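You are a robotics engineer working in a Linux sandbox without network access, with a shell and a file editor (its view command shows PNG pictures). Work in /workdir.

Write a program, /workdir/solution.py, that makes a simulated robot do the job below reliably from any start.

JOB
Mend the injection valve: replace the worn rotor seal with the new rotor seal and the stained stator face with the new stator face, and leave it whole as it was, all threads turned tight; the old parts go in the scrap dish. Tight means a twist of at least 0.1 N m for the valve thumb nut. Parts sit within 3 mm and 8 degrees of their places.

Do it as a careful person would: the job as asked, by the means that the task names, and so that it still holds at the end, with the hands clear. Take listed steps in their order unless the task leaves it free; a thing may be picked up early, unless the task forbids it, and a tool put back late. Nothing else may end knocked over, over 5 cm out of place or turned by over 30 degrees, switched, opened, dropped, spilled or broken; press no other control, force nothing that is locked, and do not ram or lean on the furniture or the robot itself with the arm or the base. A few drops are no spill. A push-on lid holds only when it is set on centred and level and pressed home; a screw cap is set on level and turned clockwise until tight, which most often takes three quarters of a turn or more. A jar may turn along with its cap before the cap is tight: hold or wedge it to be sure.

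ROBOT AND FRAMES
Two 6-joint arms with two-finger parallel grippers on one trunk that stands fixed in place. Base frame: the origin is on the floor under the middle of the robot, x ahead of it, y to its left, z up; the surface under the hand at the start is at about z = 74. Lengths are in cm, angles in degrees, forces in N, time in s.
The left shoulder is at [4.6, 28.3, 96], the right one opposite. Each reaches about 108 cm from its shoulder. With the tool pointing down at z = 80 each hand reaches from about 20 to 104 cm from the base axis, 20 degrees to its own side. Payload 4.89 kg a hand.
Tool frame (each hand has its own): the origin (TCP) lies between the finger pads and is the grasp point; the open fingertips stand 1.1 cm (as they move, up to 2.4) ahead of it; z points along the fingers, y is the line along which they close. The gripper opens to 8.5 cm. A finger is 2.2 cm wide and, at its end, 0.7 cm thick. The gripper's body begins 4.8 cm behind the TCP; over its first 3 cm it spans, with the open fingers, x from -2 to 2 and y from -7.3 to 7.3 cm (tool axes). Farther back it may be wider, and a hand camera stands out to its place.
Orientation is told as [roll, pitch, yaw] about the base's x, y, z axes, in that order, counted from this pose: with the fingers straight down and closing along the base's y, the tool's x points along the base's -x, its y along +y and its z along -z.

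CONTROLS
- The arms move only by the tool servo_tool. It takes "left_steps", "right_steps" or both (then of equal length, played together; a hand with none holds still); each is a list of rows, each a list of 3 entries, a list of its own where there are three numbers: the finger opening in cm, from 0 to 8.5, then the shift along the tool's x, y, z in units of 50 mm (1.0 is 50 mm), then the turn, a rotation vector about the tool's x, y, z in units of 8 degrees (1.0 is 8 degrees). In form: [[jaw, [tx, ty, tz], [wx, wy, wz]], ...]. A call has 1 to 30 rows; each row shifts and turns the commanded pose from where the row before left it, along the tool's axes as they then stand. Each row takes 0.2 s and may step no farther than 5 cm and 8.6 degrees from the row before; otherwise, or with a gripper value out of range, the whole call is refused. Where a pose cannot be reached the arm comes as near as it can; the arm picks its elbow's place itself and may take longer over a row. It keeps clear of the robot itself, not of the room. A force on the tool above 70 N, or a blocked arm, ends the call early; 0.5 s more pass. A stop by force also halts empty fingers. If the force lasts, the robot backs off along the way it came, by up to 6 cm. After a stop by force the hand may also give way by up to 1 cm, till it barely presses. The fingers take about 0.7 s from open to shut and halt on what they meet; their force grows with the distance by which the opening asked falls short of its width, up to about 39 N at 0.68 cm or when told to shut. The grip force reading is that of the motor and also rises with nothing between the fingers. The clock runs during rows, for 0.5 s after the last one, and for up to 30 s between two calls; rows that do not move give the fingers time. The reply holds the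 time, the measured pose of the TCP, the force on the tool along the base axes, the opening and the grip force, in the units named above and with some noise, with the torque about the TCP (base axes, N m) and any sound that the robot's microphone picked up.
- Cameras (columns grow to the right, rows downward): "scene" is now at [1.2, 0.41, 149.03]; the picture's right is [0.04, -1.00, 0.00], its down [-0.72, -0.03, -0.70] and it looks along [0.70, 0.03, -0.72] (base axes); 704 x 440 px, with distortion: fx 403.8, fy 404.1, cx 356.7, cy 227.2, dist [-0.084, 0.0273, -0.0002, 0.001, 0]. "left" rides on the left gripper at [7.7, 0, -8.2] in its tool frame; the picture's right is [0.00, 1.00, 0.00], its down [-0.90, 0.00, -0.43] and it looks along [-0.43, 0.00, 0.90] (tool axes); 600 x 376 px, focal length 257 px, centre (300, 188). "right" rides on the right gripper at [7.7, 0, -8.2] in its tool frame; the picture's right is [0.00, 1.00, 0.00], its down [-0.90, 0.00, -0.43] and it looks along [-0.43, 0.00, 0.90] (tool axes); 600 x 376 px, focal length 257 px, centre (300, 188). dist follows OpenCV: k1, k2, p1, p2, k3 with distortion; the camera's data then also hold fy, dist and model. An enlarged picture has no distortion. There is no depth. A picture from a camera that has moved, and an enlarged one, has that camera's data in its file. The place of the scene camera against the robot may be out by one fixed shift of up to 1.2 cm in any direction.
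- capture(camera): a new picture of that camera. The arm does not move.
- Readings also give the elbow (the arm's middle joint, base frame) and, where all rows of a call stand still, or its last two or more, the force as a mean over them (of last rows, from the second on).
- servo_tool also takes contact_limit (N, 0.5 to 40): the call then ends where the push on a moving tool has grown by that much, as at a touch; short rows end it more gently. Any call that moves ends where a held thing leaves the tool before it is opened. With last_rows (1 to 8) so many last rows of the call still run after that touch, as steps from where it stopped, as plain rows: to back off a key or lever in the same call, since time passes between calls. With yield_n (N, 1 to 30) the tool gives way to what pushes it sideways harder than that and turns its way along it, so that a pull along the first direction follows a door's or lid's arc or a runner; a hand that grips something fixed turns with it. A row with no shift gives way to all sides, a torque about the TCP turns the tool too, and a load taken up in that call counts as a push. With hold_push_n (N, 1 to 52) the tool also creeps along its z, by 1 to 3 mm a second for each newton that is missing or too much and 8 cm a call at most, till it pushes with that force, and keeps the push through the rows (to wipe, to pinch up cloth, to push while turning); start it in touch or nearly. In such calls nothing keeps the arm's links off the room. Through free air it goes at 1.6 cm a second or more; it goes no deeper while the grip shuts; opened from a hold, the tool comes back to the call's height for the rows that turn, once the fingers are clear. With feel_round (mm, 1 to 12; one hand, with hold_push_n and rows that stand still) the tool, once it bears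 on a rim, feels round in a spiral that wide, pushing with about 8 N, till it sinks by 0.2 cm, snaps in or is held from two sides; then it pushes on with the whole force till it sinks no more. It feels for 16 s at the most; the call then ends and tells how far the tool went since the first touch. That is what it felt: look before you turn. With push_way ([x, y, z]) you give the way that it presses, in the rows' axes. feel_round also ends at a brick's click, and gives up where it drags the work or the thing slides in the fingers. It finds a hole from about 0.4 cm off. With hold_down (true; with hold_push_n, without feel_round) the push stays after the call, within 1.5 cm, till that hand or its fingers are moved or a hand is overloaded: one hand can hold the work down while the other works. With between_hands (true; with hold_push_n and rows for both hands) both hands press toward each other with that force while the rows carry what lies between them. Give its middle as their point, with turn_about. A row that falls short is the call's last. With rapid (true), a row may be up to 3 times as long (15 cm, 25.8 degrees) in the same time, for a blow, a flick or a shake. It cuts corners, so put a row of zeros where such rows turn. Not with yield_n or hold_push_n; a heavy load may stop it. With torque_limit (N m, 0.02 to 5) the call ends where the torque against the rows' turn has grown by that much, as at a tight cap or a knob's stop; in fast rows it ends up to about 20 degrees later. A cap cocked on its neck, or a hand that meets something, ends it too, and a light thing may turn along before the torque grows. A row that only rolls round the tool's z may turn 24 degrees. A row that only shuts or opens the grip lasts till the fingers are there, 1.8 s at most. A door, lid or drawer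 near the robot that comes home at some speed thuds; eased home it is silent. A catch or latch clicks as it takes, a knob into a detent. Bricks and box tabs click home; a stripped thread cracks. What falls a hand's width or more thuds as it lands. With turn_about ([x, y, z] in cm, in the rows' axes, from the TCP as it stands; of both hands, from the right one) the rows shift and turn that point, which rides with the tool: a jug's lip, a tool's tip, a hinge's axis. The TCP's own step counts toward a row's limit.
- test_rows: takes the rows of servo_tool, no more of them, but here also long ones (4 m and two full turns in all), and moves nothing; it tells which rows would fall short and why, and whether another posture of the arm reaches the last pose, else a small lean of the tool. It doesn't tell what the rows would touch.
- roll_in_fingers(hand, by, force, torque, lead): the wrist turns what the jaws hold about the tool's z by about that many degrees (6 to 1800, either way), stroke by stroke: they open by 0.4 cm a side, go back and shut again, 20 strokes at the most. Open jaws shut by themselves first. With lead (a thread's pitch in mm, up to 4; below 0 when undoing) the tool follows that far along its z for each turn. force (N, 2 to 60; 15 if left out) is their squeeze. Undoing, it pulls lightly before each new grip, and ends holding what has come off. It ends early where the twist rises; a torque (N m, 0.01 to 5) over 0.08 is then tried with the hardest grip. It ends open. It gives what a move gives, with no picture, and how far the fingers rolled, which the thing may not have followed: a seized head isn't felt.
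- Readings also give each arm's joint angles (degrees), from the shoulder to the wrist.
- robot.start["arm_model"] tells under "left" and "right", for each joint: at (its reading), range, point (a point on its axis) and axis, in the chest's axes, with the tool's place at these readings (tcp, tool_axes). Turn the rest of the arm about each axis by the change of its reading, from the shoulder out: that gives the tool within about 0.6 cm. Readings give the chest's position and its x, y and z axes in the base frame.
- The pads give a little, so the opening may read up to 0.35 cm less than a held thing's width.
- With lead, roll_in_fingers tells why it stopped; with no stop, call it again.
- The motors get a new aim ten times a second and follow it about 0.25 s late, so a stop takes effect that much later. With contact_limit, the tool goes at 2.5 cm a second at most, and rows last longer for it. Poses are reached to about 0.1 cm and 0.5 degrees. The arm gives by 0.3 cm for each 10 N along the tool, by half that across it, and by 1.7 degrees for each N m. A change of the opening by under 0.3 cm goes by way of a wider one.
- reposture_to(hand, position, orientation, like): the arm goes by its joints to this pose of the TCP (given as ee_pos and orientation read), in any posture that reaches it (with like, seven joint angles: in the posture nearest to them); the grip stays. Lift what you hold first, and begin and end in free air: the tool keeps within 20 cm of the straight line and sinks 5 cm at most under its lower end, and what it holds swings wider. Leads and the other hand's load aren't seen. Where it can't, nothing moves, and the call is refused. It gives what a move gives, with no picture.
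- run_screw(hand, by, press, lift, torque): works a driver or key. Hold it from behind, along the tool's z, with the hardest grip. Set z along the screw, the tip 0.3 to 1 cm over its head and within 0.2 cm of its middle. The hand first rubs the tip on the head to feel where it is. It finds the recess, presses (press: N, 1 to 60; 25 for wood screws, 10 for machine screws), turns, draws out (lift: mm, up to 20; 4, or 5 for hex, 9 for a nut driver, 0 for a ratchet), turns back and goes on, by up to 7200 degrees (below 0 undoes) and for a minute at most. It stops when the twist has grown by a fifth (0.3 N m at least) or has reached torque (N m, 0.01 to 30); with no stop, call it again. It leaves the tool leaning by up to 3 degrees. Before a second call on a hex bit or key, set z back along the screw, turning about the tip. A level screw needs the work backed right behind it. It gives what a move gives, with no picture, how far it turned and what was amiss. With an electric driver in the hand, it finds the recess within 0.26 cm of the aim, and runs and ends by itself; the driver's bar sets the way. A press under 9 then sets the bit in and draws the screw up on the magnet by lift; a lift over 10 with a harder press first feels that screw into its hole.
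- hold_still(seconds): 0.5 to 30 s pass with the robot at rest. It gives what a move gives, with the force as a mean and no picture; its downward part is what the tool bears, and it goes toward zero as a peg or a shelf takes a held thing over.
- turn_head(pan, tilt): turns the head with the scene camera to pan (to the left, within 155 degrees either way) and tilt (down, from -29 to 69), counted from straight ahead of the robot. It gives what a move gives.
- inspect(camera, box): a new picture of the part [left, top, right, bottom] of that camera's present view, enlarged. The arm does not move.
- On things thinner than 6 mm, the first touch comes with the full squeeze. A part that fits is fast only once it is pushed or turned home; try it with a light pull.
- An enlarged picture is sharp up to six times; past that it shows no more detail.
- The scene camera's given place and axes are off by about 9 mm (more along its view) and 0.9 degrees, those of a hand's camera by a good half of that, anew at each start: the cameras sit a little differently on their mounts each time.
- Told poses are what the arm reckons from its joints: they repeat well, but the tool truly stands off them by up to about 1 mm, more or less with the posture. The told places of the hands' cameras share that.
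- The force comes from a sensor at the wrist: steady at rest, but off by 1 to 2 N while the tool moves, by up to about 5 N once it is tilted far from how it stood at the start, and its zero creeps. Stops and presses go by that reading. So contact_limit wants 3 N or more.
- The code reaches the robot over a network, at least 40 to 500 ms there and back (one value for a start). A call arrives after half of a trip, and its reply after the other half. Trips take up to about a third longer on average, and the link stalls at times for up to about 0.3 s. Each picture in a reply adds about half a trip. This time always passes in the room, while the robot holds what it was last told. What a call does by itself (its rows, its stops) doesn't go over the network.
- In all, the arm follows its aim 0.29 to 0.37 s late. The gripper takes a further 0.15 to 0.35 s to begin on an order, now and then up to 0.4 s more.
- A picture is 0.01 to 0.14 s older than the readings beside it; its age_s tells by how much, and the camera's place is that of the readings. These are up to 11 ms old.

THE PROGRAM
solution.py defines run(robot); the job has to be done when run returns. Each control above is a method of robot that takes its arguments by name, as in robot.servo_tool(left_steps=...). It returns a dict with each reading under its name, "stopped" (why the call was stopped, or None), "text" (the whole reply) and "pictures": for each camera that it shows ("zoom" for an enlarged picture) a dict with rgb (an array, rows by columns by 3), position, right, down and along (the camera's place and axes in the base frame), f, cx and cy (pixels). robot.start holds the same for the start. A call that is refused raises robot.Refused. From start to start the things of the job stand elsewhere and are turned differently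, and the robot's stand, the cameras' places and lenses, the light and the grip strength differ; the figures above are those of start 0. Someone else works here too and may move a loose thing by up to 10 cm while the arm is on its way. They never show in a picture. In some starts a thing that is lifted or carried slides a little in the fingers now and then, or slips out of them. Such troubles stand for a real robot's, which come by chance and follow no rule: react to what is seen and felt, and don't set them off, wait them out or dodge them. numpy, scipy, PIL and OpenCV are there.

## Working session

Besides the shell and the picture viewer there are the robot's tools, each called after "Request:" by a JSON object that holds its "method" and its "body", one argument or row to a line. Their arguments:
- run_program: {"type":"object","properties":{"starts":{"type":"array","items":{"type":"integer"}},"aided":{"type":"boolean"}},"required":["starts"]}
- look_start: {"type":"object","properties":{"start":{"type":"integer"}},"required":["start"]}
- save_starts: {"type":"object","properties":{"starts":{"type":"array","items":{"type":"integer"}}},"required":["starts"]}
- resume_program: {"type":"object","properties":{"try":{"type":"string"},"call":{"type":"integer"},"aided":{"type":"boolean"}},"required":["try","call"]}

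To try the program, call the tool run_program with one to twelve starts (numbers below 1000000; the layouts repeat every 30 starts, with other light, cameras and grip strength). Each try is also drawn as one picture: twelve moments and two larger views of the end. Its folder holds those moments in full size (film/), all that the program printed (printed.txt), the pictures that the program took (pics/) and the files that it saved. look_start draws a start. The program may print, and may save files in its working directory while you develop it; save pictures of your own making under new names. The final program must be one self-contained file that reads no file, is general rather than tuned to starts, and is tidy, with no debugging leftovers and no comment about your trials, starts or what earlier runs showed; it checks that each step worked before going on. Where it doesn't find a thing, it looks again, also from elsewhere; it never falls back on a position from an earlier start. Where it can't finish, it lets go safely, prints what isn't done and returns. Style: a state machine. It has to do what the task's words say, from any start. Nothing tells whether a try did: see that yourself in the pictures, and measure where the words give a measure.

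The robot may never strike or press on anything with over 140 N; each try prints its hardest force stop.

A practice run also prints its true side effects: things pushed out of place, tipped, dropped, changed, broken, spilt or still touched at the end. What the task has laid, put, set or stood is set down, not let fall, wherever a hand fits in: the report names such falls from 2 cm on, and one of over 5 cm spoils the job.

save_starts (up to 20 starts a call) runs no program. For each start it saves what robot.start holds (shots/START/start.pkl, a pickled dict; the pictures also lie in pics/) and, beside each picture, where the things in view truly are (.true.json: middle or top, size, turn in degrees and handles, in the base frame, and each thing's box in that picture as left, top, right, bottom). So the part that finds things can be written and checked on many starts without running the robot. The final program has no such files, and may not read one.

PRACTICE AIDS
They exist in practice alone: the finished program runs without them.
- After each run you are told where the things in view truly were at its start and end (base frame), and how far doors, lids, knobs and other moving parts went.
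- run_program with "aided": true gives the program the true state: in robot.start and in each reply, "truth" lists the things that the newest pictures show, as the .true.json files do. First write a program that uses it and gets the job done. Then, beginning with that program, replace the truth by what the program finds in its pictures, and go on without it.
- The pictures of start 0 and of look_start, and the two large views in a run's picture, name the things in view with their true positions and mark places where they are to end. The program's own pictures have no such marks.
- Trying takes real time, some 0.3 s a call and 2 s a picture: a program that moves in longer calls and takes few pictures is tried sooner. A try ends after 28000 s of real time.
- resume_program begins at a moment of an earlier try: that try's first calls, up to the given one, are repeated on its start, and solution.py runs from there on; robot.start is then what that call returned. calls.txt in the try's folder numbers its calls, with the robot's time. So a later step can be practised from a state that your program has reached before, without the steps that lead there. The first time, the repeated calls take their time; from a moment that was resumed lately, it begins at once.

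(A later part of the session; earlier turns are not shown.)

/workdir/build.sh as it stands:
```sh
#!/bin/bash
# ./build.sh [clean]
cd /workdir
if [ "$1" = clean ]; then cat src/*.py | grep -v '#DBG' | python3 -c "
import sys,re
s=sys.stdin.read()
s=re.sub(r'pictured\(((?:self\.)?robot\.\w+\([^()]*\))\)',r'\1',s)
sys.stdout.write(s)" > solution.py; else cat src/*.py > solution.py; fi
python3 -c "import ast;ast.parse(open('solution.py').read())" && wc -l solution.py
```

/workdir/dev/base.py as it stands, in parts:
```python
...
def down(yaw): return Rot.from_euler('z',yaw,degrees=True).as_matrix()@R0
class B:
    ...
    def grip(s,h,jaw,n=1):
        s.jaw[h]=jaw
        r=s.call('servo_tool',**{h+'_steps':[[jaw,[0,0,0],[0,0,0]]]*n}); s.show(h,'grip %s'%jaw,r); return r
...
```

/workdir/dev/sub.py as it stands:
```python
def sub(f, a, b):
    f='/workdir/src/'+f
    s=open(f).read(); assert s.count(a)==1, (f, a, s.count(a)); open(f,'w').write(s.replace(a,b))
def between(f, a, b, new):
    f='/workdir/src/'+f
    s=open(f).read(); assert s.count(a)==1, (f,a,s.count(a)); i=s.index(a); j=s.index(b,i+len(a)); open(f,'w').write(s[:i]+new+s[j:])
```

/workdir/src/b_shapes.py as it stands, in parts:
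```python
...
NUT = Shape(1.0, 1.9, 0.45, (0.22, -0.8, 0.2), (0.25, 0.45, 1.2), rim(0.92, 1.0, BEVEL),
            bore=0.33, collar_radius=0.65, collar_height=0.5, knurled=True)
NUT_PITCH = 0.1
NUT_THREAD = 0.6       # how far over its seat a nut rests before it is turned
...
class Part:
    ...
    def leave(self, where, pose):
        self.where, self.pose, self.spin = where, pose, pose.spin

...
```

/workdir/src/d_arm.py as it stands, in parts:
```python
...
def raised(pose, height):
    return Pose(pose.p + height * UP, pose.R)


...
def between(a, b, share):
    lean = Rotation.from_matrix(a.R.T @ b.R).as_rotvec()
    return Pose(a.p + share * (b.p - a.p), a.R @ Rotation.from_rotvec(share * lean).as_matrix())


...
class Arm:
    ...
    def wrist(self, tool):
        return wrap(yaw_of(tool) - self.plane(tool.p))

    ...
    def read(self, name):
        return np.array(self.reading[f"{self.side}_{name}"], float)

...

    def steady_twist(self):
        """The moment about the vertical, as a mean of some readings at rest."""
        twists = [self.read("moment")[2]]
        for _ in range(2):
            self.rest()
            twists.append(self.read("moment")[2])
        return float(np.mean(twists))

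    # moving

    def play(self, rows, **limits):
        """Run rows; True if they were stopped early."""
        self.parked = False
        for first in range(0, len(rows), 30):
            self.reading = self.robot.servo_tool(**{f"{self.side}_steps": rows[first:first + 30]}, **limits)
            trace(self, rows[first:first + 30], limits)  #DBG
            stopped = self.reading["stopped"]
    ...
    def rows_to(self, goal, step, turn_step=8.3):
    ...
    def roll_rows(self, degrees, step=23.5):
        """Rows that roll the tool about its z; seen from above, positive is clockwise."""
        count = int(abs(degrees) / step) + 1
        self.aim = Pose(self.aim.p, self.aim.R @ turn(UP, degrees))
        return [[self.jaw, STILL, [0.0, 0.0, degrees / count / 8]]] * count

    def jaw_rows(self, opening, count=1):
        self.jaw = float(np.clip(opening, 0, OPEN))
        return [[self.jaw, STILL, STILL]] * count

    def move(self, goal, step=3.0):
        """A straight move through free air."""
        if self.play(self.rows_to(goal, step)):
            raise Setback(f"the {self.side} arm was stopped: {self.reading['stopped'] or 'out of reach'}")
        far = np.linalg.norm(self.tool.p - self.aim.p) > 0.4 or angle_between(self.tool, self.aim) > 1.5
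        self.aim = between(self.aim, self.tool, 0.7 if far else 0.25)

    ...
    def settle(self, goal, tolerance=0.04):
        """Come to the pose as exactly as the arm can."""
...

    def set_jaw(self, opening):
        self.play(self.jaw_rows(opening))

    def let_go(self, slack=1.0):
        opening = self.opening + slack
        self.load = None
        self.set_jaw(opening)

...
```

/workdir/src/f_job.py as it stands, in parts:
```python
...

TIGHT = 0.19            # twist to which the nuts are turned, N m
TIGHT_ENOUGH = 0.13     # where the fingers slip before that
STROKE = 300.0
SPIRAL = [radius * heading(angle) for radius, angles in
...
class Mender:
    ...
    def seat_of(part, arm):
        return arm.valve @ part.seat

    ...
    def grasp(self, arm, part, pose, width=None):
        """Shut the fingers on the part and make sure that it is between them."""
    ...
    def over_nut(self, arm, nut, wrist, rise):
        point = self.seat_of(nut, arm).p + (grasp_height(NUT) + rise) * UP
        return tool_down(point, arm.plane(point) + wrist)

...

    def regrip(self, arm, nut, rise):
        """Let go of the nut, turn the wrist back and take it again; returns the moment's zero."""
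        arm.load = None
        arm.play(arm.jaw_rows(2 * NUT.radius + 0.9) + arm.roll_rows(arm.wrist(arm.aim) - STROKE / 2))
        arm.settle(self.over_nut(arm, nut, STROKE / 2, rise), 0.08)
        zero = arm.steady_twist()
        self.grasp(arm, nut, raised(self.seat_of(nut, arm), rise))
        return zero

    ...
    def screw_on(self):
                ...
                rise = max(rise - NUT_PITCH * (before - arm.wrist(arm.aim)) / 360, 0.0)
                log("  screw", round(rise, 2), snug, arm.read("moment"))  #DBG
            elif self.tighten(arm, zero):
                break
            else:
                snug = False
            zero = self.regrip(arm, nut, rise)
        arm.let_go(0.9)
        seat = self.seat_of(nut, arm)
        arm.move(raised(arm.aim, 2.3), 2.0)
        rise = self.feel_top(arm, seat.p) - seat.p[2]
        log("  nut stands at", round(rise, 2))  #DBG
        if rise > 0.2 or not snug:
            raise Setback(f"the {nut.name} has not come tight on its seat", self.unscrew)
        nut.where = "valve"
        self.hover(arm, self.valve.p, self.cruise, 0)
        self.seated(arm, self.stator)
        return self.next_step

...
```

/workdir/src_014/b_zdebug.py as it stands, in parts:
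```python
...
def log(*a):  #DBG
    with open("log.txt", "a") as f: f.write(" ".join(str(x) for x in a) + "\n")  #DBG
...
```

```bash
cd /workdir && grep -h "screw.*True" runs/01[78]_*/log.txt | awk '{print $2}' | sort | uniq -c; cat > /tmp/e1.py <<'EOF'
exec(open('/workdir/dev/sub.py').read())
between('d_arm.py','    def steady_twist(self):','    # moving','')
sub('d_arm.py',"    def set_jaw(self, opening):",'''    def twist(self, torque, pitch):
        """Turn what is between the open fingers clockwise; True if it came to resist with this torque."""
        self.reading = self.robot.roll_in_fingers(hand=self.side, by=135, force=40, torque=torque, lead=10 * pitch)
        self.aim, self.jaw = self.tool, self.opening
        log("  twist", torque, [l for l in self.reading["text"].split("\\n") if not l.startswith(("left", "right", "chest", "head"))])  #DBG
        return "rose to the torque" in self.reading["text"]

    def set_jaw(self, opening):''')
between('f_job.py','TIGHT = 0.19','STROKE = ','''TORQUES = (0.25, 0.2, 0.16)     # N m to which a nut is turned; the lower ones if the fingers slip
''')
between('f_job.py','    def regrip(self','''        seat = self.seat_of(nut, arm)
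        arm.move(raised(arm.aim, 2.3)''','''    def reset_wrist(self, arm, nut, wrist, rise):
        """Let go of the nut and turn the open fingers round it."""
        arm.load = None
        arm.play(arm.jaw_rows(2 * NUT.radius + 0.9) + arm.roll_rows(arm.wrist(arm.aim) - wrist))
        arm.settle(self.over_nut(arm, nut, wrist, rise), 0.08)

    def screw_on(self):
        """Turn the nut clockwise, stroke by stroke, until it is tight, and feel that it is down."""
        arm, nut = self.arm, self.part
        rise, tight = NUT_THREAD, False
        nut.leave("lost", raised(self.seat_of(nut, arm), rise))
        for stroke in range(12):
            if stroke or abs(nut.grip.p[0]) > 0.12:     # held off its axis, it would drag the valve along
                self.reset_wrist(arm, nut, STROKE / 2, rise)
                self.grasp(arm, nut, raised(self.seat_of(nut, arm), rise))
            arm.play(arm.rows_to(raised(arm.aim, -0.12), 0.3))
            snug = arm.play(arm.roll_rows(STROKE), torque_limit=0.12)
            rise = max(rise - NUT_PITCH * (STROKE / 2 - arm.wrist(arm.aim)) / 360, 0.0)
            log("  screw", round(rise, 2), snug, arm.read("moment"))  #DBG
            if snug or stroke > 8:
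                self.reset_wrist(arm, nut, 0, rise)
                tight = any(arm.twist(torque, NUT_PITCH) for torque in TORQUES)
            if tight:
                break
        arm.let_go(0.3)
''')
sub('f_job.py',"if rise > 0.2 or not snug:","if rise > 0.2 or not tight:")
EOF
python3 /tmp/e1.py && ./build.sh
sed -n '/def screw_on/,/states: ending/p' src/f_job.py | tail -22
```

```text
     39 0.0
1929 solution.py
            arm.play(arm.rows_to(raised(arm.aim, -0.12), 0.3))
            snug = arm.play(arm.roll_rows(STROKE), torque_limit=0.12)
            rise = max(rise - NUT_PITCH * (STROKE / 2 - arm.wrist(arm.aim)) / 360, 0.0)
            log("  screw", round(rise, 2), snug, arm.read("moment"))  #DBG
            if snug or stroke > 8:
                self.reset_wrist(arm, nut, 0, rise)
                tight = any(arm.twist(torque, NUT_PITCH) for torque in TORQUES)
            if tight:
                break
        arm.let_go(0.3)
        seat = self.seat_of(nut, arm)
        arm.move(raised(arm.aim, 2.3), 2.0)
        rise = self.feel_top(arm, seat.p) - seat.p[2]
        log("  nut stands at", round(rise, 2))  #DBG
        if rise > 0.2 or not tight:
            raise Setback(f"the {nut.name} has not come tight on its seat", self.unscrew)
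        nut.where = "valve"
        self.hover(arm, self.valve.p, self.cruise, 0)
        self.seated(arm, self.stator)
        return self.next_step

    # ------------------------------------------------------------ states: ending
```

Request:
{"method": "run_program", "body": {
  "starts": [33,36,37,38,39,40,42,44],
  "aided": true
}}

```text
start 33: the program ran to its end; ended at 847 s after 499 calls; force stops 0; side effects: none; picture: runs/021_start33/film.png
truly, at the start (base frame, cm): new rotor seal middle [50.2, -2.3, 75.2], turned -66.0 degrees; new stator face middle [59.9, 15.5, 75.6], turned 151.0 degrees; valve stator middle [66.5, -10.0, 84.5], turned -90.0 degrees; valve thumb nut middle [66.5, -7.9, 86.4], turned -90.0 degrees; valve thumb nut middle [66.5, -12.1, 86.4], turned -90.0 degrees; stained stator face middle [66.5, -10.0, 82.6], turned -90.0 degrees; scrap dish top [71.0, -29.5, 75.0], turned -90.0 degrees; scrap dish middle [71.0, -29.5, 75.8], turned -90.0 degrees; valve body middle [66.5, -10.0, 80.7], turned -90.0 degrees; valve kit tray middle [63.5, -10.0, 74.5], turned -90.0 degrees
truly, at the end (base frame, cm): new rotor seal middle [66.4, -9.9, 82.2], turned 31.0 degrees; new stator face middle [66.5, -9.9, 82.6], turned 90.0 degrees; valve stator middle [66.5, -9.9, 84.5], turned -90.0 degrees; valve thumb nut middle [66.5, -7.9, 86.4], turned 108.0 degrees; valve thumb nut middle [66.5, -12.1, 86.4], turned 115.0 degrees; worn rotor seal middle [71.1, -25.5, 75.6], turned -97.0 degrees; stained stator face middle [70.9, -30.9, 76.0], turned -52.0 degrees; scrap dish top [71.0, -29.5, 75.0], turned -90.0 degrees; scrap dish middle [71.0, -29.5, 75.8], turned -90.0 degrees
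The valve is mended.

start 36: the program ran to its end; ended at 806 s after 502 calls; force stops 0; side effects: none; picture: runs/021_start36/film.png
truly, at the start (base frame, cm): new rotor seal middle [70.4, 25.5, 75.2], turned 71.0 degrees; new stator face middle [63.2, 31.6, 75.6], turned -138.0 degrees; valve stator middle [71.5, 5.0, 84.5], turned -90.0 degrees; valve thumb nut middle [71.5, 7.1, 86.4], turned -90.0 degrees; valve thumb nut middle [71.5, 2.9, 86.4], turned -90.0 degrees; stained stator face middle [71.5, 5.0, 82.6], turned -90.0 degrees; scrap dish top [76.0, -14.5, 75.0], turned -90.0 degrees; scrap dish middle [76.0, -14.5, 75.8], turned -90.0 degrees; valve body middle [71.5, 5.0, 80.7], turned -90.0 degrees; valve kit tray middle [68.5, 5.0, 74.5], turned -90.0 degrees
truly, at the end (base frame, cm): new stator face middle [71.5, 4.9, 82.6], turned -90.0 degrees; valve stator middle [71.5, 4.9, 84.5], turned -90.0 degrees; valve thumb nut middle [71.5, 7.1, 86.4], turned 113.0 degrees; valve thumb nut middle [71.5, 2.9, 86.4], turned 117.0 degrees; worn rotor seal middle [76.1, -10.5, 75.6], turned -90.0 degrees; stained stator face middle [76.0, -16.0, 76.0], turned -128.0 degrees; scrap dish top [76.0, -14.5, 75.0], turned -90.0 degrees
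The valve is mended.

start 37: the program ran to its end; ended at 621 s after 452 calls; force stops 0; side effects: iv body was pushed out of place; picture: runs/021_start37/film.png
truly, at the start (base frame, cm): new rotor seal middle [61.2, -10.9, 75.2], turned -173.0 degrees; new stator face middle [72.0, 5.4, 75.6], turned -12.0 degrees; valve stator middle [71.5, -10.0, 84.5], turned -90.0 degrees; valve thumb nut middle [71.5, -7.9, 86.4], turned -90.0 degrees; valve thumb nut middle [71.5, -12.1, 86.4], turned -90.0 degrees; stained stator face middle [71.5, -10.0, 82.6], turned -90.0 degrees; scrap dish top [76.0, -29.5, 75.0], turned -90.0 degrees; scrap dish middle [76.0, -29.5, 75.8], turned -90.0 degrees; valve body middle [71.5, -10.0, 80.7], turned -90.0 degrees; valve kit tray middle [68.5, -10.0, 74.5], turned -90.0 degrees
truly, at the end (base frame, cm): new rotor seal middle [58.9, -10.8, 83.7], turned -41.0 degrees; new stator face middle [75.0, 2.2, 75.6], turned -45.0 degrees; valve stator middle [62.9, 2.9, 75.5], turned -75.0 degrees; valve thumb nut middle [61.7, -4.6, 75.6], turned 164.0 degrees; valve thumb nut middle [61.9, -16.7, 75.6], turned 144.0 degrees; worn rotor seal middle [76.5, -25.7, 75.6], turned -98.0 degrees; stained stator face middle [76.6, -31.1, 76.0], turned -56.0 degrees; scrap dish top [76.6, -29.6, 75.0], turned -90.0 degrees
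Setback: the new stator face is not where it was
Setback: the new stator face slipped out
Setback: the new stator face did not come to rest
Setback: the new stator face did not come to rest
Setback: the new stator face did not come to rest
Setback: the new stator face did not come to rest
Setback: the new stator face did not come to rest
Setback: the new stator face did not come to rest
Setback: the new stator face did not come to rest
Setback: the new stator face did not come to rest
Setback: the new stator face did not come to rest
Stopping: the new stator face did not come to rest
Not done: the new stator face is not fitted.
Not done: the stator is not fitted.
Not done: the first thumb nut is not fitted.
Not done: the second thumb nut is not fitted.

start 38: the program ran to its end; ended at 860 s after 521 calls; force stops 0; side effects: none; picture: runs/021_start38/film.png
truly, at the start (base frame, cm): new rotor seal middle [75.8, -5.5, 75.2], turned 4.0 degrees; new stator face middle [57.9, 19.7, 75.6], turned 57.0 degrees; valve stator middle [66.5, -5.0, 84.5], turned -90.0 degrees; valve thumb nut middle [66.5, -2.9, 86.4], turned -90.0 degrees; valve thumb nut middle [66.5, -7.1, 86.4], turned -90.0 degrees; stained stator face middle [66.5, -5.0, 82.6], turned -90.0 degrees; scrap dish top [71.0, -24.5, 75.0], turned -90.0 degrees; scrap dish middle [71.0, -24.5, 75.8], turned -90.0 degrees; valve body middle [66.5, -5.0, 80.7], turned -90.0 degrees; valve kit tray middle [63.5, -5.0, 74.5], turned -90.0 degrees
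truly, at the end (base frame, cm): new rotor seal middle [66.5, -5.0, 82.2], turned 150.0 degrees; new stator face middle [66.5, -5.0, 82.6], turned 90.0 degrees; valve stator middle [66.5, -5.1, 84.5], turned -90.0 degrees; valve thumb nut middle [66.5, -2.9, 86.4], turned 114.0 degrees; valve thumb nut middle [66.5, -7.1, 86.4], turned 118.0 degrees; worn rotor seal middle [71.0, -20.6, 75.6], turned -97.0 degrees; stained stator face middle [71.0, -26.0, 76.0], turned -53.0 degrees; scrap dish top [71.0, -24.5, 75.0], turned -90.0 degrees
The valve is mended.

start 39: the program ran to its end; ended at 954 s after 557 calls; force stops 0; side effects: none; picture: runs/021_start39/film.png
truly, at the start (base frame, cm): new rotor seal middle [51.1, 16.1, 75.2], turned -152.0 degrees; new stator face middle [61.1, 12.0, 75.6], turned 66.0 degrees; valve stator middle [66.5, -10.0, 84.5], turned -90.0 degrees; valve thumb nut middle [66.5, -7.9, 86.4], turned -90.0 degrees; valve thumb nut middle [66.5, -12.1, 86.4], turned -90.0 degrees; stained stator face middle [66.5, -10.0, 82.6], turned -90.0 degrees; scrap dish top [71.0, -29.5, 75.0], turned -90.0 degrees; valve body middle [66.5, -10.0, 80.7], turned -90.0 degrees; valve kit tray middle [63.5, -10.0, 74.5], turned -90.0 degrees; scrap dish middle [71.0, -29.5, 75.8], turned -90.0 degrees
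truly, at the end (base frame, cm): new rotor seal middle [66.5, -9.9, 82.2], turned -89.0 degrees; new stator face middle [66.5, -9.9, 82.6], turned -90.0 degrees; valve stator middle [66.5, -10.0, 84.5], turned -90.0 degrees; valve thumb nut middle [66.5, -7.9, 86.4], turned 121.0 degrees; valve thumb nut middle [66.5, -12.1, 86.4], turned 85.0 degrees; worn rotor seal middle [71.0, -25.6, 75.6], turned -95.0 degrees; stained stator face middle [71.0, -30.9, 76.0], turned -53.0 degrees; scrap dish top [71.0, -29.5, 75.0], turned -90.0 degrees; scrap dish middle [71.0, -29.5, 75.8], turned -90.0 degrees
Setback: the new stator face has slid in the fingers
The valve is mended.

start 40: the program ran to its end; ended at 921 s after 515 calls; force stops 0; side effects: none; picture: runs/021_start40/film.png
truly, at the start (base frame, cm): new rotor seal middle [64.4, 17.4, 75.2], turned -11.0 degrees; new stator face middle [79.9, 25.5, 75.6], turned 103.0 degrees; valve stator middle [81.5, 5.0, 84.5], turned -90.0 degrees; valve thumb nut middle [81.5, 7.1, 86.4], turned -90.0 degrees; valve thumb nut middle [81.5, 2.9, 86.4], turned -90.0 degrees; stained stator face middle [81.5, 5.0, 82.6], turned -90.0 degrees; scrap dish top [86.0, -14.5, 75.0], turned -90.0 degrees
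truly, at the end (base frame, cm): new rotor seal middle [81.5, 5.0, 82.2], turned 151.0 degrees; new stator face middle [81.5, 5.0, 82.6], turned 90.0 degrees; valve stator middle [81.5, 5.1, 84.5], turned -90.0 degrees; valve thumb nut middle [81.5, 7.1, 86.4], turned 114.0 degrees; valve thumb nut middle [81.5, 2.9, 86.4], turned 168.0 degrees; worn rotor seal middle [86.0, -10.5, 75.6], turned -97.0 degrees; stained stator face middle [86.0, -15.9, 76.0], turned -53.0 degrees; scrap dish top [86.0, -14.5, 75.0], turned -90.0 degrees
The valve is mended.

start 42: the program ran to its end; ended at 997 s after 520 calls; force stops 0; side effects: none; picture: runs/021_start42/film.png
truly, at the start (base frame, cm): new rotor seal middle [75.3, -2.2, 75.2], turned -115.0 degrees; new stator face middle [53.2, 2.4, 75.6], turned -104.0 degrees; valve stator middle [66.5, -5.0, 84.5], turned -90.0 degrees; valve thumb nut middle [66.5, -2.9, 86.4], turned -90.0 degrees; valve thumb nut middle [66.5, -7.1, 86.4], turned -90.0 degrees; stained stator face middle [66.5, -5.0, 82.6], turned -90.0 degrees; scrap dish top [71.0, -24.5, 75.0], turned -90.0 degrees; scrap dish middle [71.0, -24.5, 75.8], turned -90.0 degrees; valve body middle [66.5, -5.0, 80.7], turned -90.0 degrees; valve kit tray middle [63.5, -5.0, 74.5], turned -90.0 degrees
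truly, at the end (base frame, cm): new rotor seal middle [66.5, -5.0, 82.2], turned 150.0 degrees; new stator face middle [66.5, -5.0, 82.6], turned -90.0 degrees; valve stator middle [66.4, -5.0, 84.5], turned -90.0 degrees; valve thumb nut middle [66.5, -2.9, 86.4], turned 118.0 degrees; valve thumb nut middle [66.5, -7.1, 86.4], turned 115.0 degrees; worn rotor seal middle [71.0, -20.5, 75.6], turned -90.0 degrees; stained stator face middle [71.0, -25.9, 76.0], turned -53.0 degrees; scrap dish top [71.0, -24.5, 75.0], turned -90.0 degrees
The valve is mended.

start 44: the program ran to its end; ended at 915 s after 517 calls; force stops 0; side effects: none; picture: runs/021_start44/film.png
truly, at the start (base frame, cm): new rotor seal middle [75.2, 13.5, 75.2], turned 123.0 degrees; new stator face middle [64.5, 15.1, 75.6], turned 62.0 degrees; valve stator middle [76.5, -10.0, 84.5], turned -90.0 degrees; valve thumb nut middle [76.5, -7.9, 86.4], turned -90.0 degrees; valve thumb nut middle [76.5, -12.1, 86.4], turned -90.0 degrees; stained stator face middle [76.5, -10.0, 82.6], turned -90.0 degrees; scrap dish top [81.0, -29.5, 75.0], turned -90.0 degrees; scrap dish middle [81.0, -29.5, 75.8], turned -90.0 degrees; valve body middle [76.5, -10.0, 80.7], turned -90.0 degrees; valve kit tray middle [73.5, -10.0, 74.5], turned -90.0 degrees
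truly, at the end (base frame, cm): new rotor seal middle [76.5, -10.0, 82.2], turned 30.0 degrees; new stator face middle [76.5, -10.0, 82.6], turned 90.0 degrees; valve stator middle [76.4, -10.0, 84.5], turned -90.0 degrees; valve thumb nut middle [76.5, -7.9, 86.4], turned 106.0 degrees; valve thumb nut middle [76.5, -12.1, 86.4], turned 46.0 degrees; worn rotor seal middle [81.1, -25.5, 75.6], turned 98.0 degrees; stained stator face middle [81.0, -30.9, 76.0], turned -53.0 degrees; scrap dish top [81.0, -29.5, 75.0], turned -90.0 degrees
The valve is mended.
```

```bash
cd /workdir && cat > dev/sum.sh <<'EOF'
#!/bin/bash
for f in runs/$1_*/log.txt; do echo "== $f"; awk '/^STATE/{st=$2} /  twist/{s=$0; sub(/.*rolled: /,"",s); printf "T%s:%d%s ", $2, s, (/rose to/?"":"!")} st=="fit" && /eased/{printf "%s ", $3} /^SETBACK/{printf "<%s> ", substr($0,9)} /nut stands/{printf "@%s ", $4}' $f; echo; done
EOF
chmod +x dev/sum.sh; dev/sum.sh 021
```

```text
== runs/021_start33/log.txt
0.02 -0.05 -0.03 0.62 T0.25:48 @-0.01 0.62 T0.25:8 @0.0 
== runs/021_start36/log.txt
-0.03 -0.04 0.03 0.61 T0.25:20 @0.01 0.58 T0.25:8 @-0.02 
== runs/021_start37/log.txt
-0.01 <the new stator face is not where it was> <the new stator face slipped out> <the new stator face did not come to rest> <the new stator face did not come to rest> <the new stator face did not come to rest> <the new stator face did not come to rest> <the new stator face did not come to rest> <the new stator face did not come to rest> <the new stator face did not come to rest> <the new stator face did not come to rest> <the new stator face did not come to rest> 
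== runs/021_start38/log.txt
-0.01 -0.01 0.02 0.58 T0.25:16 @-0.03 0.61 T0.25:9 @-0.02 
== runs/021_start39/log.txt
-0.01 <the new stator face has slid in the fingers> -0.03 0.03 0.61 T0.25:135! T0.2:0 @-0.01 0.61 T0.25:135! T0.2:16 @-0.01 
== runs/021_start40/log.txt
-0.01 -0.02 0.01 0.64 T0.25:19 @-0.05 0.59 T0.25:0 @-0.03 
== runs/021_start42/log.txt
-0.03 -0.06 -0.04 0.61 T0.25:115 @0.02 0.62 T0.25:135! T0.2:0 @0.01 
== runs/021_start44/log.txt
0.01 -0.06 -0.05 0.62 T0.25:135! T0.2:57 @0.02 0.63 T0.25:19 @0.02 
```

```bash
cd /workdir && f=runs/021_start37/log.txt; n=$(grep -n "SETBACK.*slipped" $f | head -1 | cut -d: -f1); sed -n "$((n-32)),$((n+62))p" $f | cut -c1-210 | sed 's/stopped in row/S/; s/; the commanded.*//'
```

```text
    .r t456 n1  [72.14, 5.37, 90.86] [-0.2, -0.3, -93.9] e [ 0.02  0.05 -0.11] F [0.3, -0.4, 0.0] Mz -0.03 w 8.51
  look [68.56  1.61 76.57] off [-3.57 -3.71  0.  ] spin -16.6 tilt 0.0 share 0.07 marks 0.05 like 0.00
  look [69.28  1.61 76.57] off [-2.84 -3.71  0.  ] spin 82.7 tilt 0.0 share 0.00 marks 0.02 like 0.00
  look [70.53  1.61 76.57] off [-1.59 -3.71  0.  ] spin -81.6 tilt 0.0 share 0.00 marks 0.02 like 0.00
    .r t460 n11  [72.16, 5.36, 90.94] [0.0, 0.1, 146.0] e [ 0.03  0.03 -0.  ] F [0.2, -0.6, 0.0] Mz -0.02 w 8.51
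    .r t461 n1  [72.16, 5.36, 90.94] [0.0, 0.1, 145.8] e [ 0.04  0.04 -0.03] F [0.1, -0.3, -0.1] Mz -0.02 w 8.51
  look [71.69  9.31 76.57] off [-0.44  4.    0.  ] spin 4.0 tilt 0.0 share 0.00 marks 0.04 like 0.00
  look [69.86  3.34 76.57] off [-2.27 -1.98  0.  ] spin 8.3 tilt 0.0 share 0.00 marks 0.02 like 0.00
  look [69.76  1.7  76.57] off [-2.36 -3.61  0.  ] spin -2.5 tilt 0.0 share 0.00 marks 0.01 like 0.00
  lie [76.85 12.42 76.26] [0.04 0.1  0.99] rating 0.64
STATE search new stator face right
    .r t469 n20  [41.89, -44.93, 102.96] [0.2, -0.1, -0.2] e [-0.11  0.07 -0.04] F [0.3, -0.2, 0.1] Mz -0.01 w 8.51
  leads new stator face [(1.86, array([77.2, 13. ])), (0.64, array([85.3, 12.3])), (0.62, array([85.4,  6.4])), (0.57, array([85.2, 19. ])), (0.7, array([85.8, -6. ])), (0.64, array([ 48.1, -32.4])), (0.64, arr
    .r t475 n23  [77.15, 13.06, 90.93] [0.0, 0.1, 29.3] e [-0.08  0.06 -0.04] F [-0.5, -0.7, 0.1] Mz -0.03 w 8.51
    .r t476 n3  [77.22, 13.02, 83.55] [0.0, 0.2, 29.2] e [-0.01  0.02 -0.02] F [0.0, -0.6, 0.2] Mz 0.0 w 8.51
  look [77.3  13.2  76.57] off [0.07 0.21 0.  ] spin -3.0 tilt 0.0 share 1.00 marks 0.48 like 0.89
  bore -0.14
STATE found new stator face right
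STATE pick_up new stator face right
  room 1.6 1.2 30
    .r t479 n1  [77.25, 13.24, 83.56] [0.0, 0.1, 29.7] e [-0.05  0.04 -0.01] F [-0.1, -0.3, 0.4] Mz -0.01 w 7.43
    .r t480 n2  [77.31, 13.22, 80.41] [0.0, 0.1, 30.2] e [0.01 0.02 0.03] F [-0.3, -0.4, 0.2] Mz -0.02 w 7.43
    .r t481 n1  [77.34, 13.24, 79.17] [0.0, 0.1, 30.2] e [ 0.04  0.04 -0.01] F [0.2, -0.7, 0.7] Mz 0.0 w 7.43
  look [77.31 13.25 76.57] off [0.02 0.05 0.  ] spin -3.0 tilt 0.0 share 0.95 marks 0.46 like 0.84
  bore -0.15
    .r t484 n8 c5 [77.3, 13.21, 76.89] [0.0, 0.1, 30.2] e [-0.01 -0.04  0.01] F [0.4, -0.2, 0.3] Mz 0.0 w 7.43
    .r t486 n1  [77.3, 13.21, 76.92] [0.0, 0.1, 30.1] e [-0.01 -0.04  0.04] F [0.0, -0.8, 0.6] Mz -0.02 w 5.8
  ingrip new stator face [ 0.07  0.   -0.06] spin 0.0 tilt 0.4 share 0.81 marks 0.43
    .r t490 n9  [77.34, 13.14, 90.19] [0.0, 0.1, 30.0] e [ 0.03 -0.11  0.04] F [-0.1, -0.6, -0.7] Mz -0.03 w 5.8
STATE deliver new stator face right
STATE fit new stator face right
    .r t493 n11  [72.49, -6.17, 90.84] [0.1, 0.0, -42.6] e [ 0.86  3.85 -0.13] F [-0.2, -0.1, 1.0] Mz 0.0 w 0.0 heard: thud S 11 (right hand): the held thing left the tool
SETBACK the new stator face slipped out
    .r t497 n1  [72.52, -6.02, 90.79] [0.2, 0.0, -42.2] e [0. 0. 0.] F [0.1, -0.8, 0.2] Mz -0.02 w 6.49
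STATE next_step new stator face right
STATE approach new stator face right
    .r t498 n3  [72.51, -6.03, 90.8] [0.2, 0.0, 18.2] e [-0.01 -0.01  0.01] F [-0.4, -0.4, 0.2] Mz -0.02 w 8.51
    .r t499 n1  [72.49, -6.06, 90.99] [0.2, 0.0, 18.1] e [-0.05 -0.02  0.02] F [0.0, -0.1, -0.2] Mz -0.03 w 8.51
      TRUE new stator face [74.8, 2.4, 75.6] -47.0 0
  look [72.33 -9.93 78.17] off [-0.22 -3.89  0.  ] spin 73.7 tilt 0.0 share 0.34 marks 0.37 like 0.17
  look [ 74.34 -10.11  78.17] off [ 1.79 -4.07  0.  ] spin 22.1 tilt 0.0 share 0.28 marks 0.16 like 0.21
  look [73.33 -9.42 78.17] off [ 0.78 -3.38  0.  ] spin 70.0 tilt 0.0 share 0.24 marks 0.13 like 0.19
    .r t502 n6  [72.49, -6.05, 90.98] [0.0, 0.0, -101.7] e [-0.04 -0.    0.01] F [-0.3, -0.3, 0.3] Mz -0.04 w 8.51
    .r t503 n1  [72.49, -6.05, 90.99] [0.1, 0.0, -101.6] e [-0.05 -0.01  0.02] F [-0.1, -0.4, 0.1] Mz -0.02 w 8.51
  look [72.   -9.74 78.17] off [-0.54 -3.7   0.  ] spin 56.1 tilt 0.0 share 0.21 marks 0.11 like 0.21
  look [72.18 -8.38 78.17] off [-0.36 -2.34  0.  ] spin 68.4 tilt 0.0 share 0.14 marks 0.14 like 0.16
  look [68.9  -4.44 78.17] off [-3.64  1.6   0.  ] spin -58.8 tilt 0.0 share 0.06 marks 0.06 like 0.00
    .r t507 n11  [72.58, -6.03, 90.96] [0.2, -0.2, 138.3] e [ 0.05  0.01 -0.01] F [0.2, -0.6, 0.1] Mz -0.01 w 8.51
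    .r t508 n1  [72.57, -6.03, 90.96] [0.2, -0.2, 138.2] e [ 0.03  0.01 -0.01] F [0.2, -0.4, 0.1] Mz 0.0 w 8.51
  look [70.35 -9.22 78.17] off [-2.2  -3.18  0.  ] spin -68.9 tilt 0.0 share 0.23 marks 0.38 like 0.26
  look [ 70.98 -10.12  78.17] off [-1.57 -4.08  0.  ] spin 99.9 tilt 0.0 share 0.35 marks 0.14 like 0.29
  look [69.76 -9.97 78.17] off [-2.78 -3.93  0.  ] spin -26.1 tilt 0.0 share 0.23 marks 0.19 like 0.26
  lie [ 71.62 -10.11  81.58] [ 0.01 -0.16 -0.99] rating 1.08
  look [ 71.41 -10.03  82.58] off [-0.21  0.08  0.  ] spin 77.4 tilt 0.0 share 0.22 marks 0.30 like 0.24
  look [ 71.11 -10.56  82.58] off [-0.52 -0.45  0.  ] spin 83.9 tilt 0.0 share 0.17 marks 0.20 like 0.24
  look [ 71.97 -10.36  82.58] off [ 0.35 -0.25  0.  ] spin -62.7 tilt 0.0 share 0.20 marks 0.12 like 0.23
  look [71.66 -9.57 82.58] off [0.03 0.54 0.  ] spin 86.5 tilt 0.0 share 0.26 marks 0.06 like 0.40
  look [ 72.09 -10.61  82.58] off [ 0.46 -0.5   0.  ] spin -8.7 tilt 0.0 share 0.00 marks 0.16 like 0.31
  look [ 71.31 -10.4   82.58] off [-0.31 -0.29  0.  ] spin 90.6 tilt 0.0 share 0.00 marks 0.08 like 0.33
  look [ 71.82 -10.1   82.58] off [0.2  0.01 0.  ] spin -91.5 tilt 0.0 share 0.26 marks 0.40 like 0.36
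  look [ 71.13 -10.62  82.58] off [-0.5  -0.51  0.  ] spin 3.6 tilt 0.0 share 0.19 marks 0.27 like 0.28
  look [71.12 -9.97 82.58] off [-0.5   0.14  0.  ] spin -26.5 tilt 0.0 share 0.14 marks 0.15 like 0.29
STATE found new stator face right
  look [ 71.93 -10.08  83.23] off [ 0.28 -0.04 -0.34] spin 90.6 tilt 17.0 share 0.36 marks 0.32 like 0.43
  look [ 72.83 -10.76  84.59] off [ 1.18 -0.72  1.03] spin 108.6 tilt 14.7 share 0.23 marks 0.22 like 0.36
  look [ 71.   -10.16  83.78] off [-0.65 -0.11  0.21] spin 102.8 tilt 13.4 share 0.13 marks 0.26 like 0.21
STATE pick_up new stator face right
  awkward [(np.float64(0.59), 75, 0, (7.199999999999999, 5.8)), (np.float64(0.59), -105, 0, (7.199999999999999, 5.8))]
    .r t517 n3  [72.55, -6.03, 90.95] [0.2, -0.2, 89.0] e [-0.    0.01 -0.02] F [0.0, 0.0, -0.1] Mz -0.02 w 7.25
    .r t518 n2  [71.59, -10.19, 90.93] [0.0, -0.1, 74.9] e [-0.03 -0.08 -0.04] F [0.4, -0.4, 0.1] Mz -0.02 w 7.25
    .r t519 n2  [71.62, -10.15, 86.32] [0.1, 0.1, 74.9] e [-0.   -0.04 -0.02] F [-0.1, -0.1, 0.4] Mz 0.0 w 7.25
    .r t520 n1  [71.62, -10.08, 85.14] [0.1, 0.1, 74.9] e [-0.    0.03  0.  ] F [-0.2, -0.3, 0.4] Mz 0.0 w 7.25
    .r t522 n8 c5 [71.66, -10.08, 82.81] [0.0, 0.1, 74.9] e [ 0.04  0.03 -0.03] F [0.3, 0.2, 0.4] Mz 0.01 w 7.25
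    .r t524 n1  [71.61, -10.07, 82.81] [0.2, 0.1, 75.1] e [-0.01  0.04 -0.03] F [-1.2, -1.3, 2.7] Mz 0.33 w 5.75
    .r t526 n6  [71.67, -10.11, 90.86] [0.3, 0.1, 75.0] e [ 0.05  0.   -0.11] F [-0.2, -0.6, -22.8] Mz -0.02 w 5.73
STATE deliver new stator face right
STATE stand_up new stator face right
      TRUE new rotor seal [71.6, -10.0, 90.3] -91.0 0
  test_rows 7 every row is in reach
    .r t528 n6  [64.46, -23.69, 90.9] [0.1, -0.1, 94.7] e [ 0.05 -0.05 -0.07] F [0.2, 0.2, -22.2] Mz -0.01 w 5.73
    .r t530 n4  [64.77, -23.52, 82.14] [-2.7, 0.4, 94.9] e [0.36 0.12 2.34] F [-6.4, 0.1, 28.9] Mz 0.03 w 5.68
    .r t531 n9 c5 [64.81, -23.52, 82.18] [-2.9, 0.4, 94.9] e [0.4  0.12 4.88] F [-4.5, 1.3, -14.3] Mz -0.05 w 5.68 S 2 (right hand): the force on the tool changed by as much as was asked; the comma
SETBACK the new stator face did not come to rest
STATE next_step new stator face right
STATE deliver new stator face right
STATE stand_up new stator face right
      TRUE new rotor seal [64.6, -23.3, 84.2] -75.0 4
      TRUE valve thumb nut [61.8, -16.6, 75.6] 143.0 1
      TRUE worn rotor seal [76.1, -25.7, 75.6] -98.0 0
  test_rows 8 every row is in reach
    .r t535 n3  [64.86, -23.59, 90.76] [-2.7, 0.3, 95.0] e [-0.01  0.   -0.21] F [-0.1, -0.2, -23.3] Mz -0.02 w 5.68
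    .r t539 n12  [70.38, 10.8, 90.96] [-0.1, -0.4, 120.0] e [ 0.07 -0.07 -0.01] F [0.0, -0.7, -22.4] Mz -0.03 w 5.68
    .r t540 n4  [70.37, 10.96, 81.1] [-0.3, 2.7, 119.8] e [0.06 0.09 1.3 ] F [-3.6, -0.5, 3.6] Mz -0.22 w 5.68
    .r t541 n7 c5 [70.41, 10.95, 81.12] [-0.4, 2.8, 119.7] e [0.1  0.08 3.82] F [-0.5, -0.3, -16.6] Mz 0.12 w 5.68 S 2 (right hand): the force on the tool changed by as much as was asked; the comma
SETBACK the new stator face did not come to rest
```

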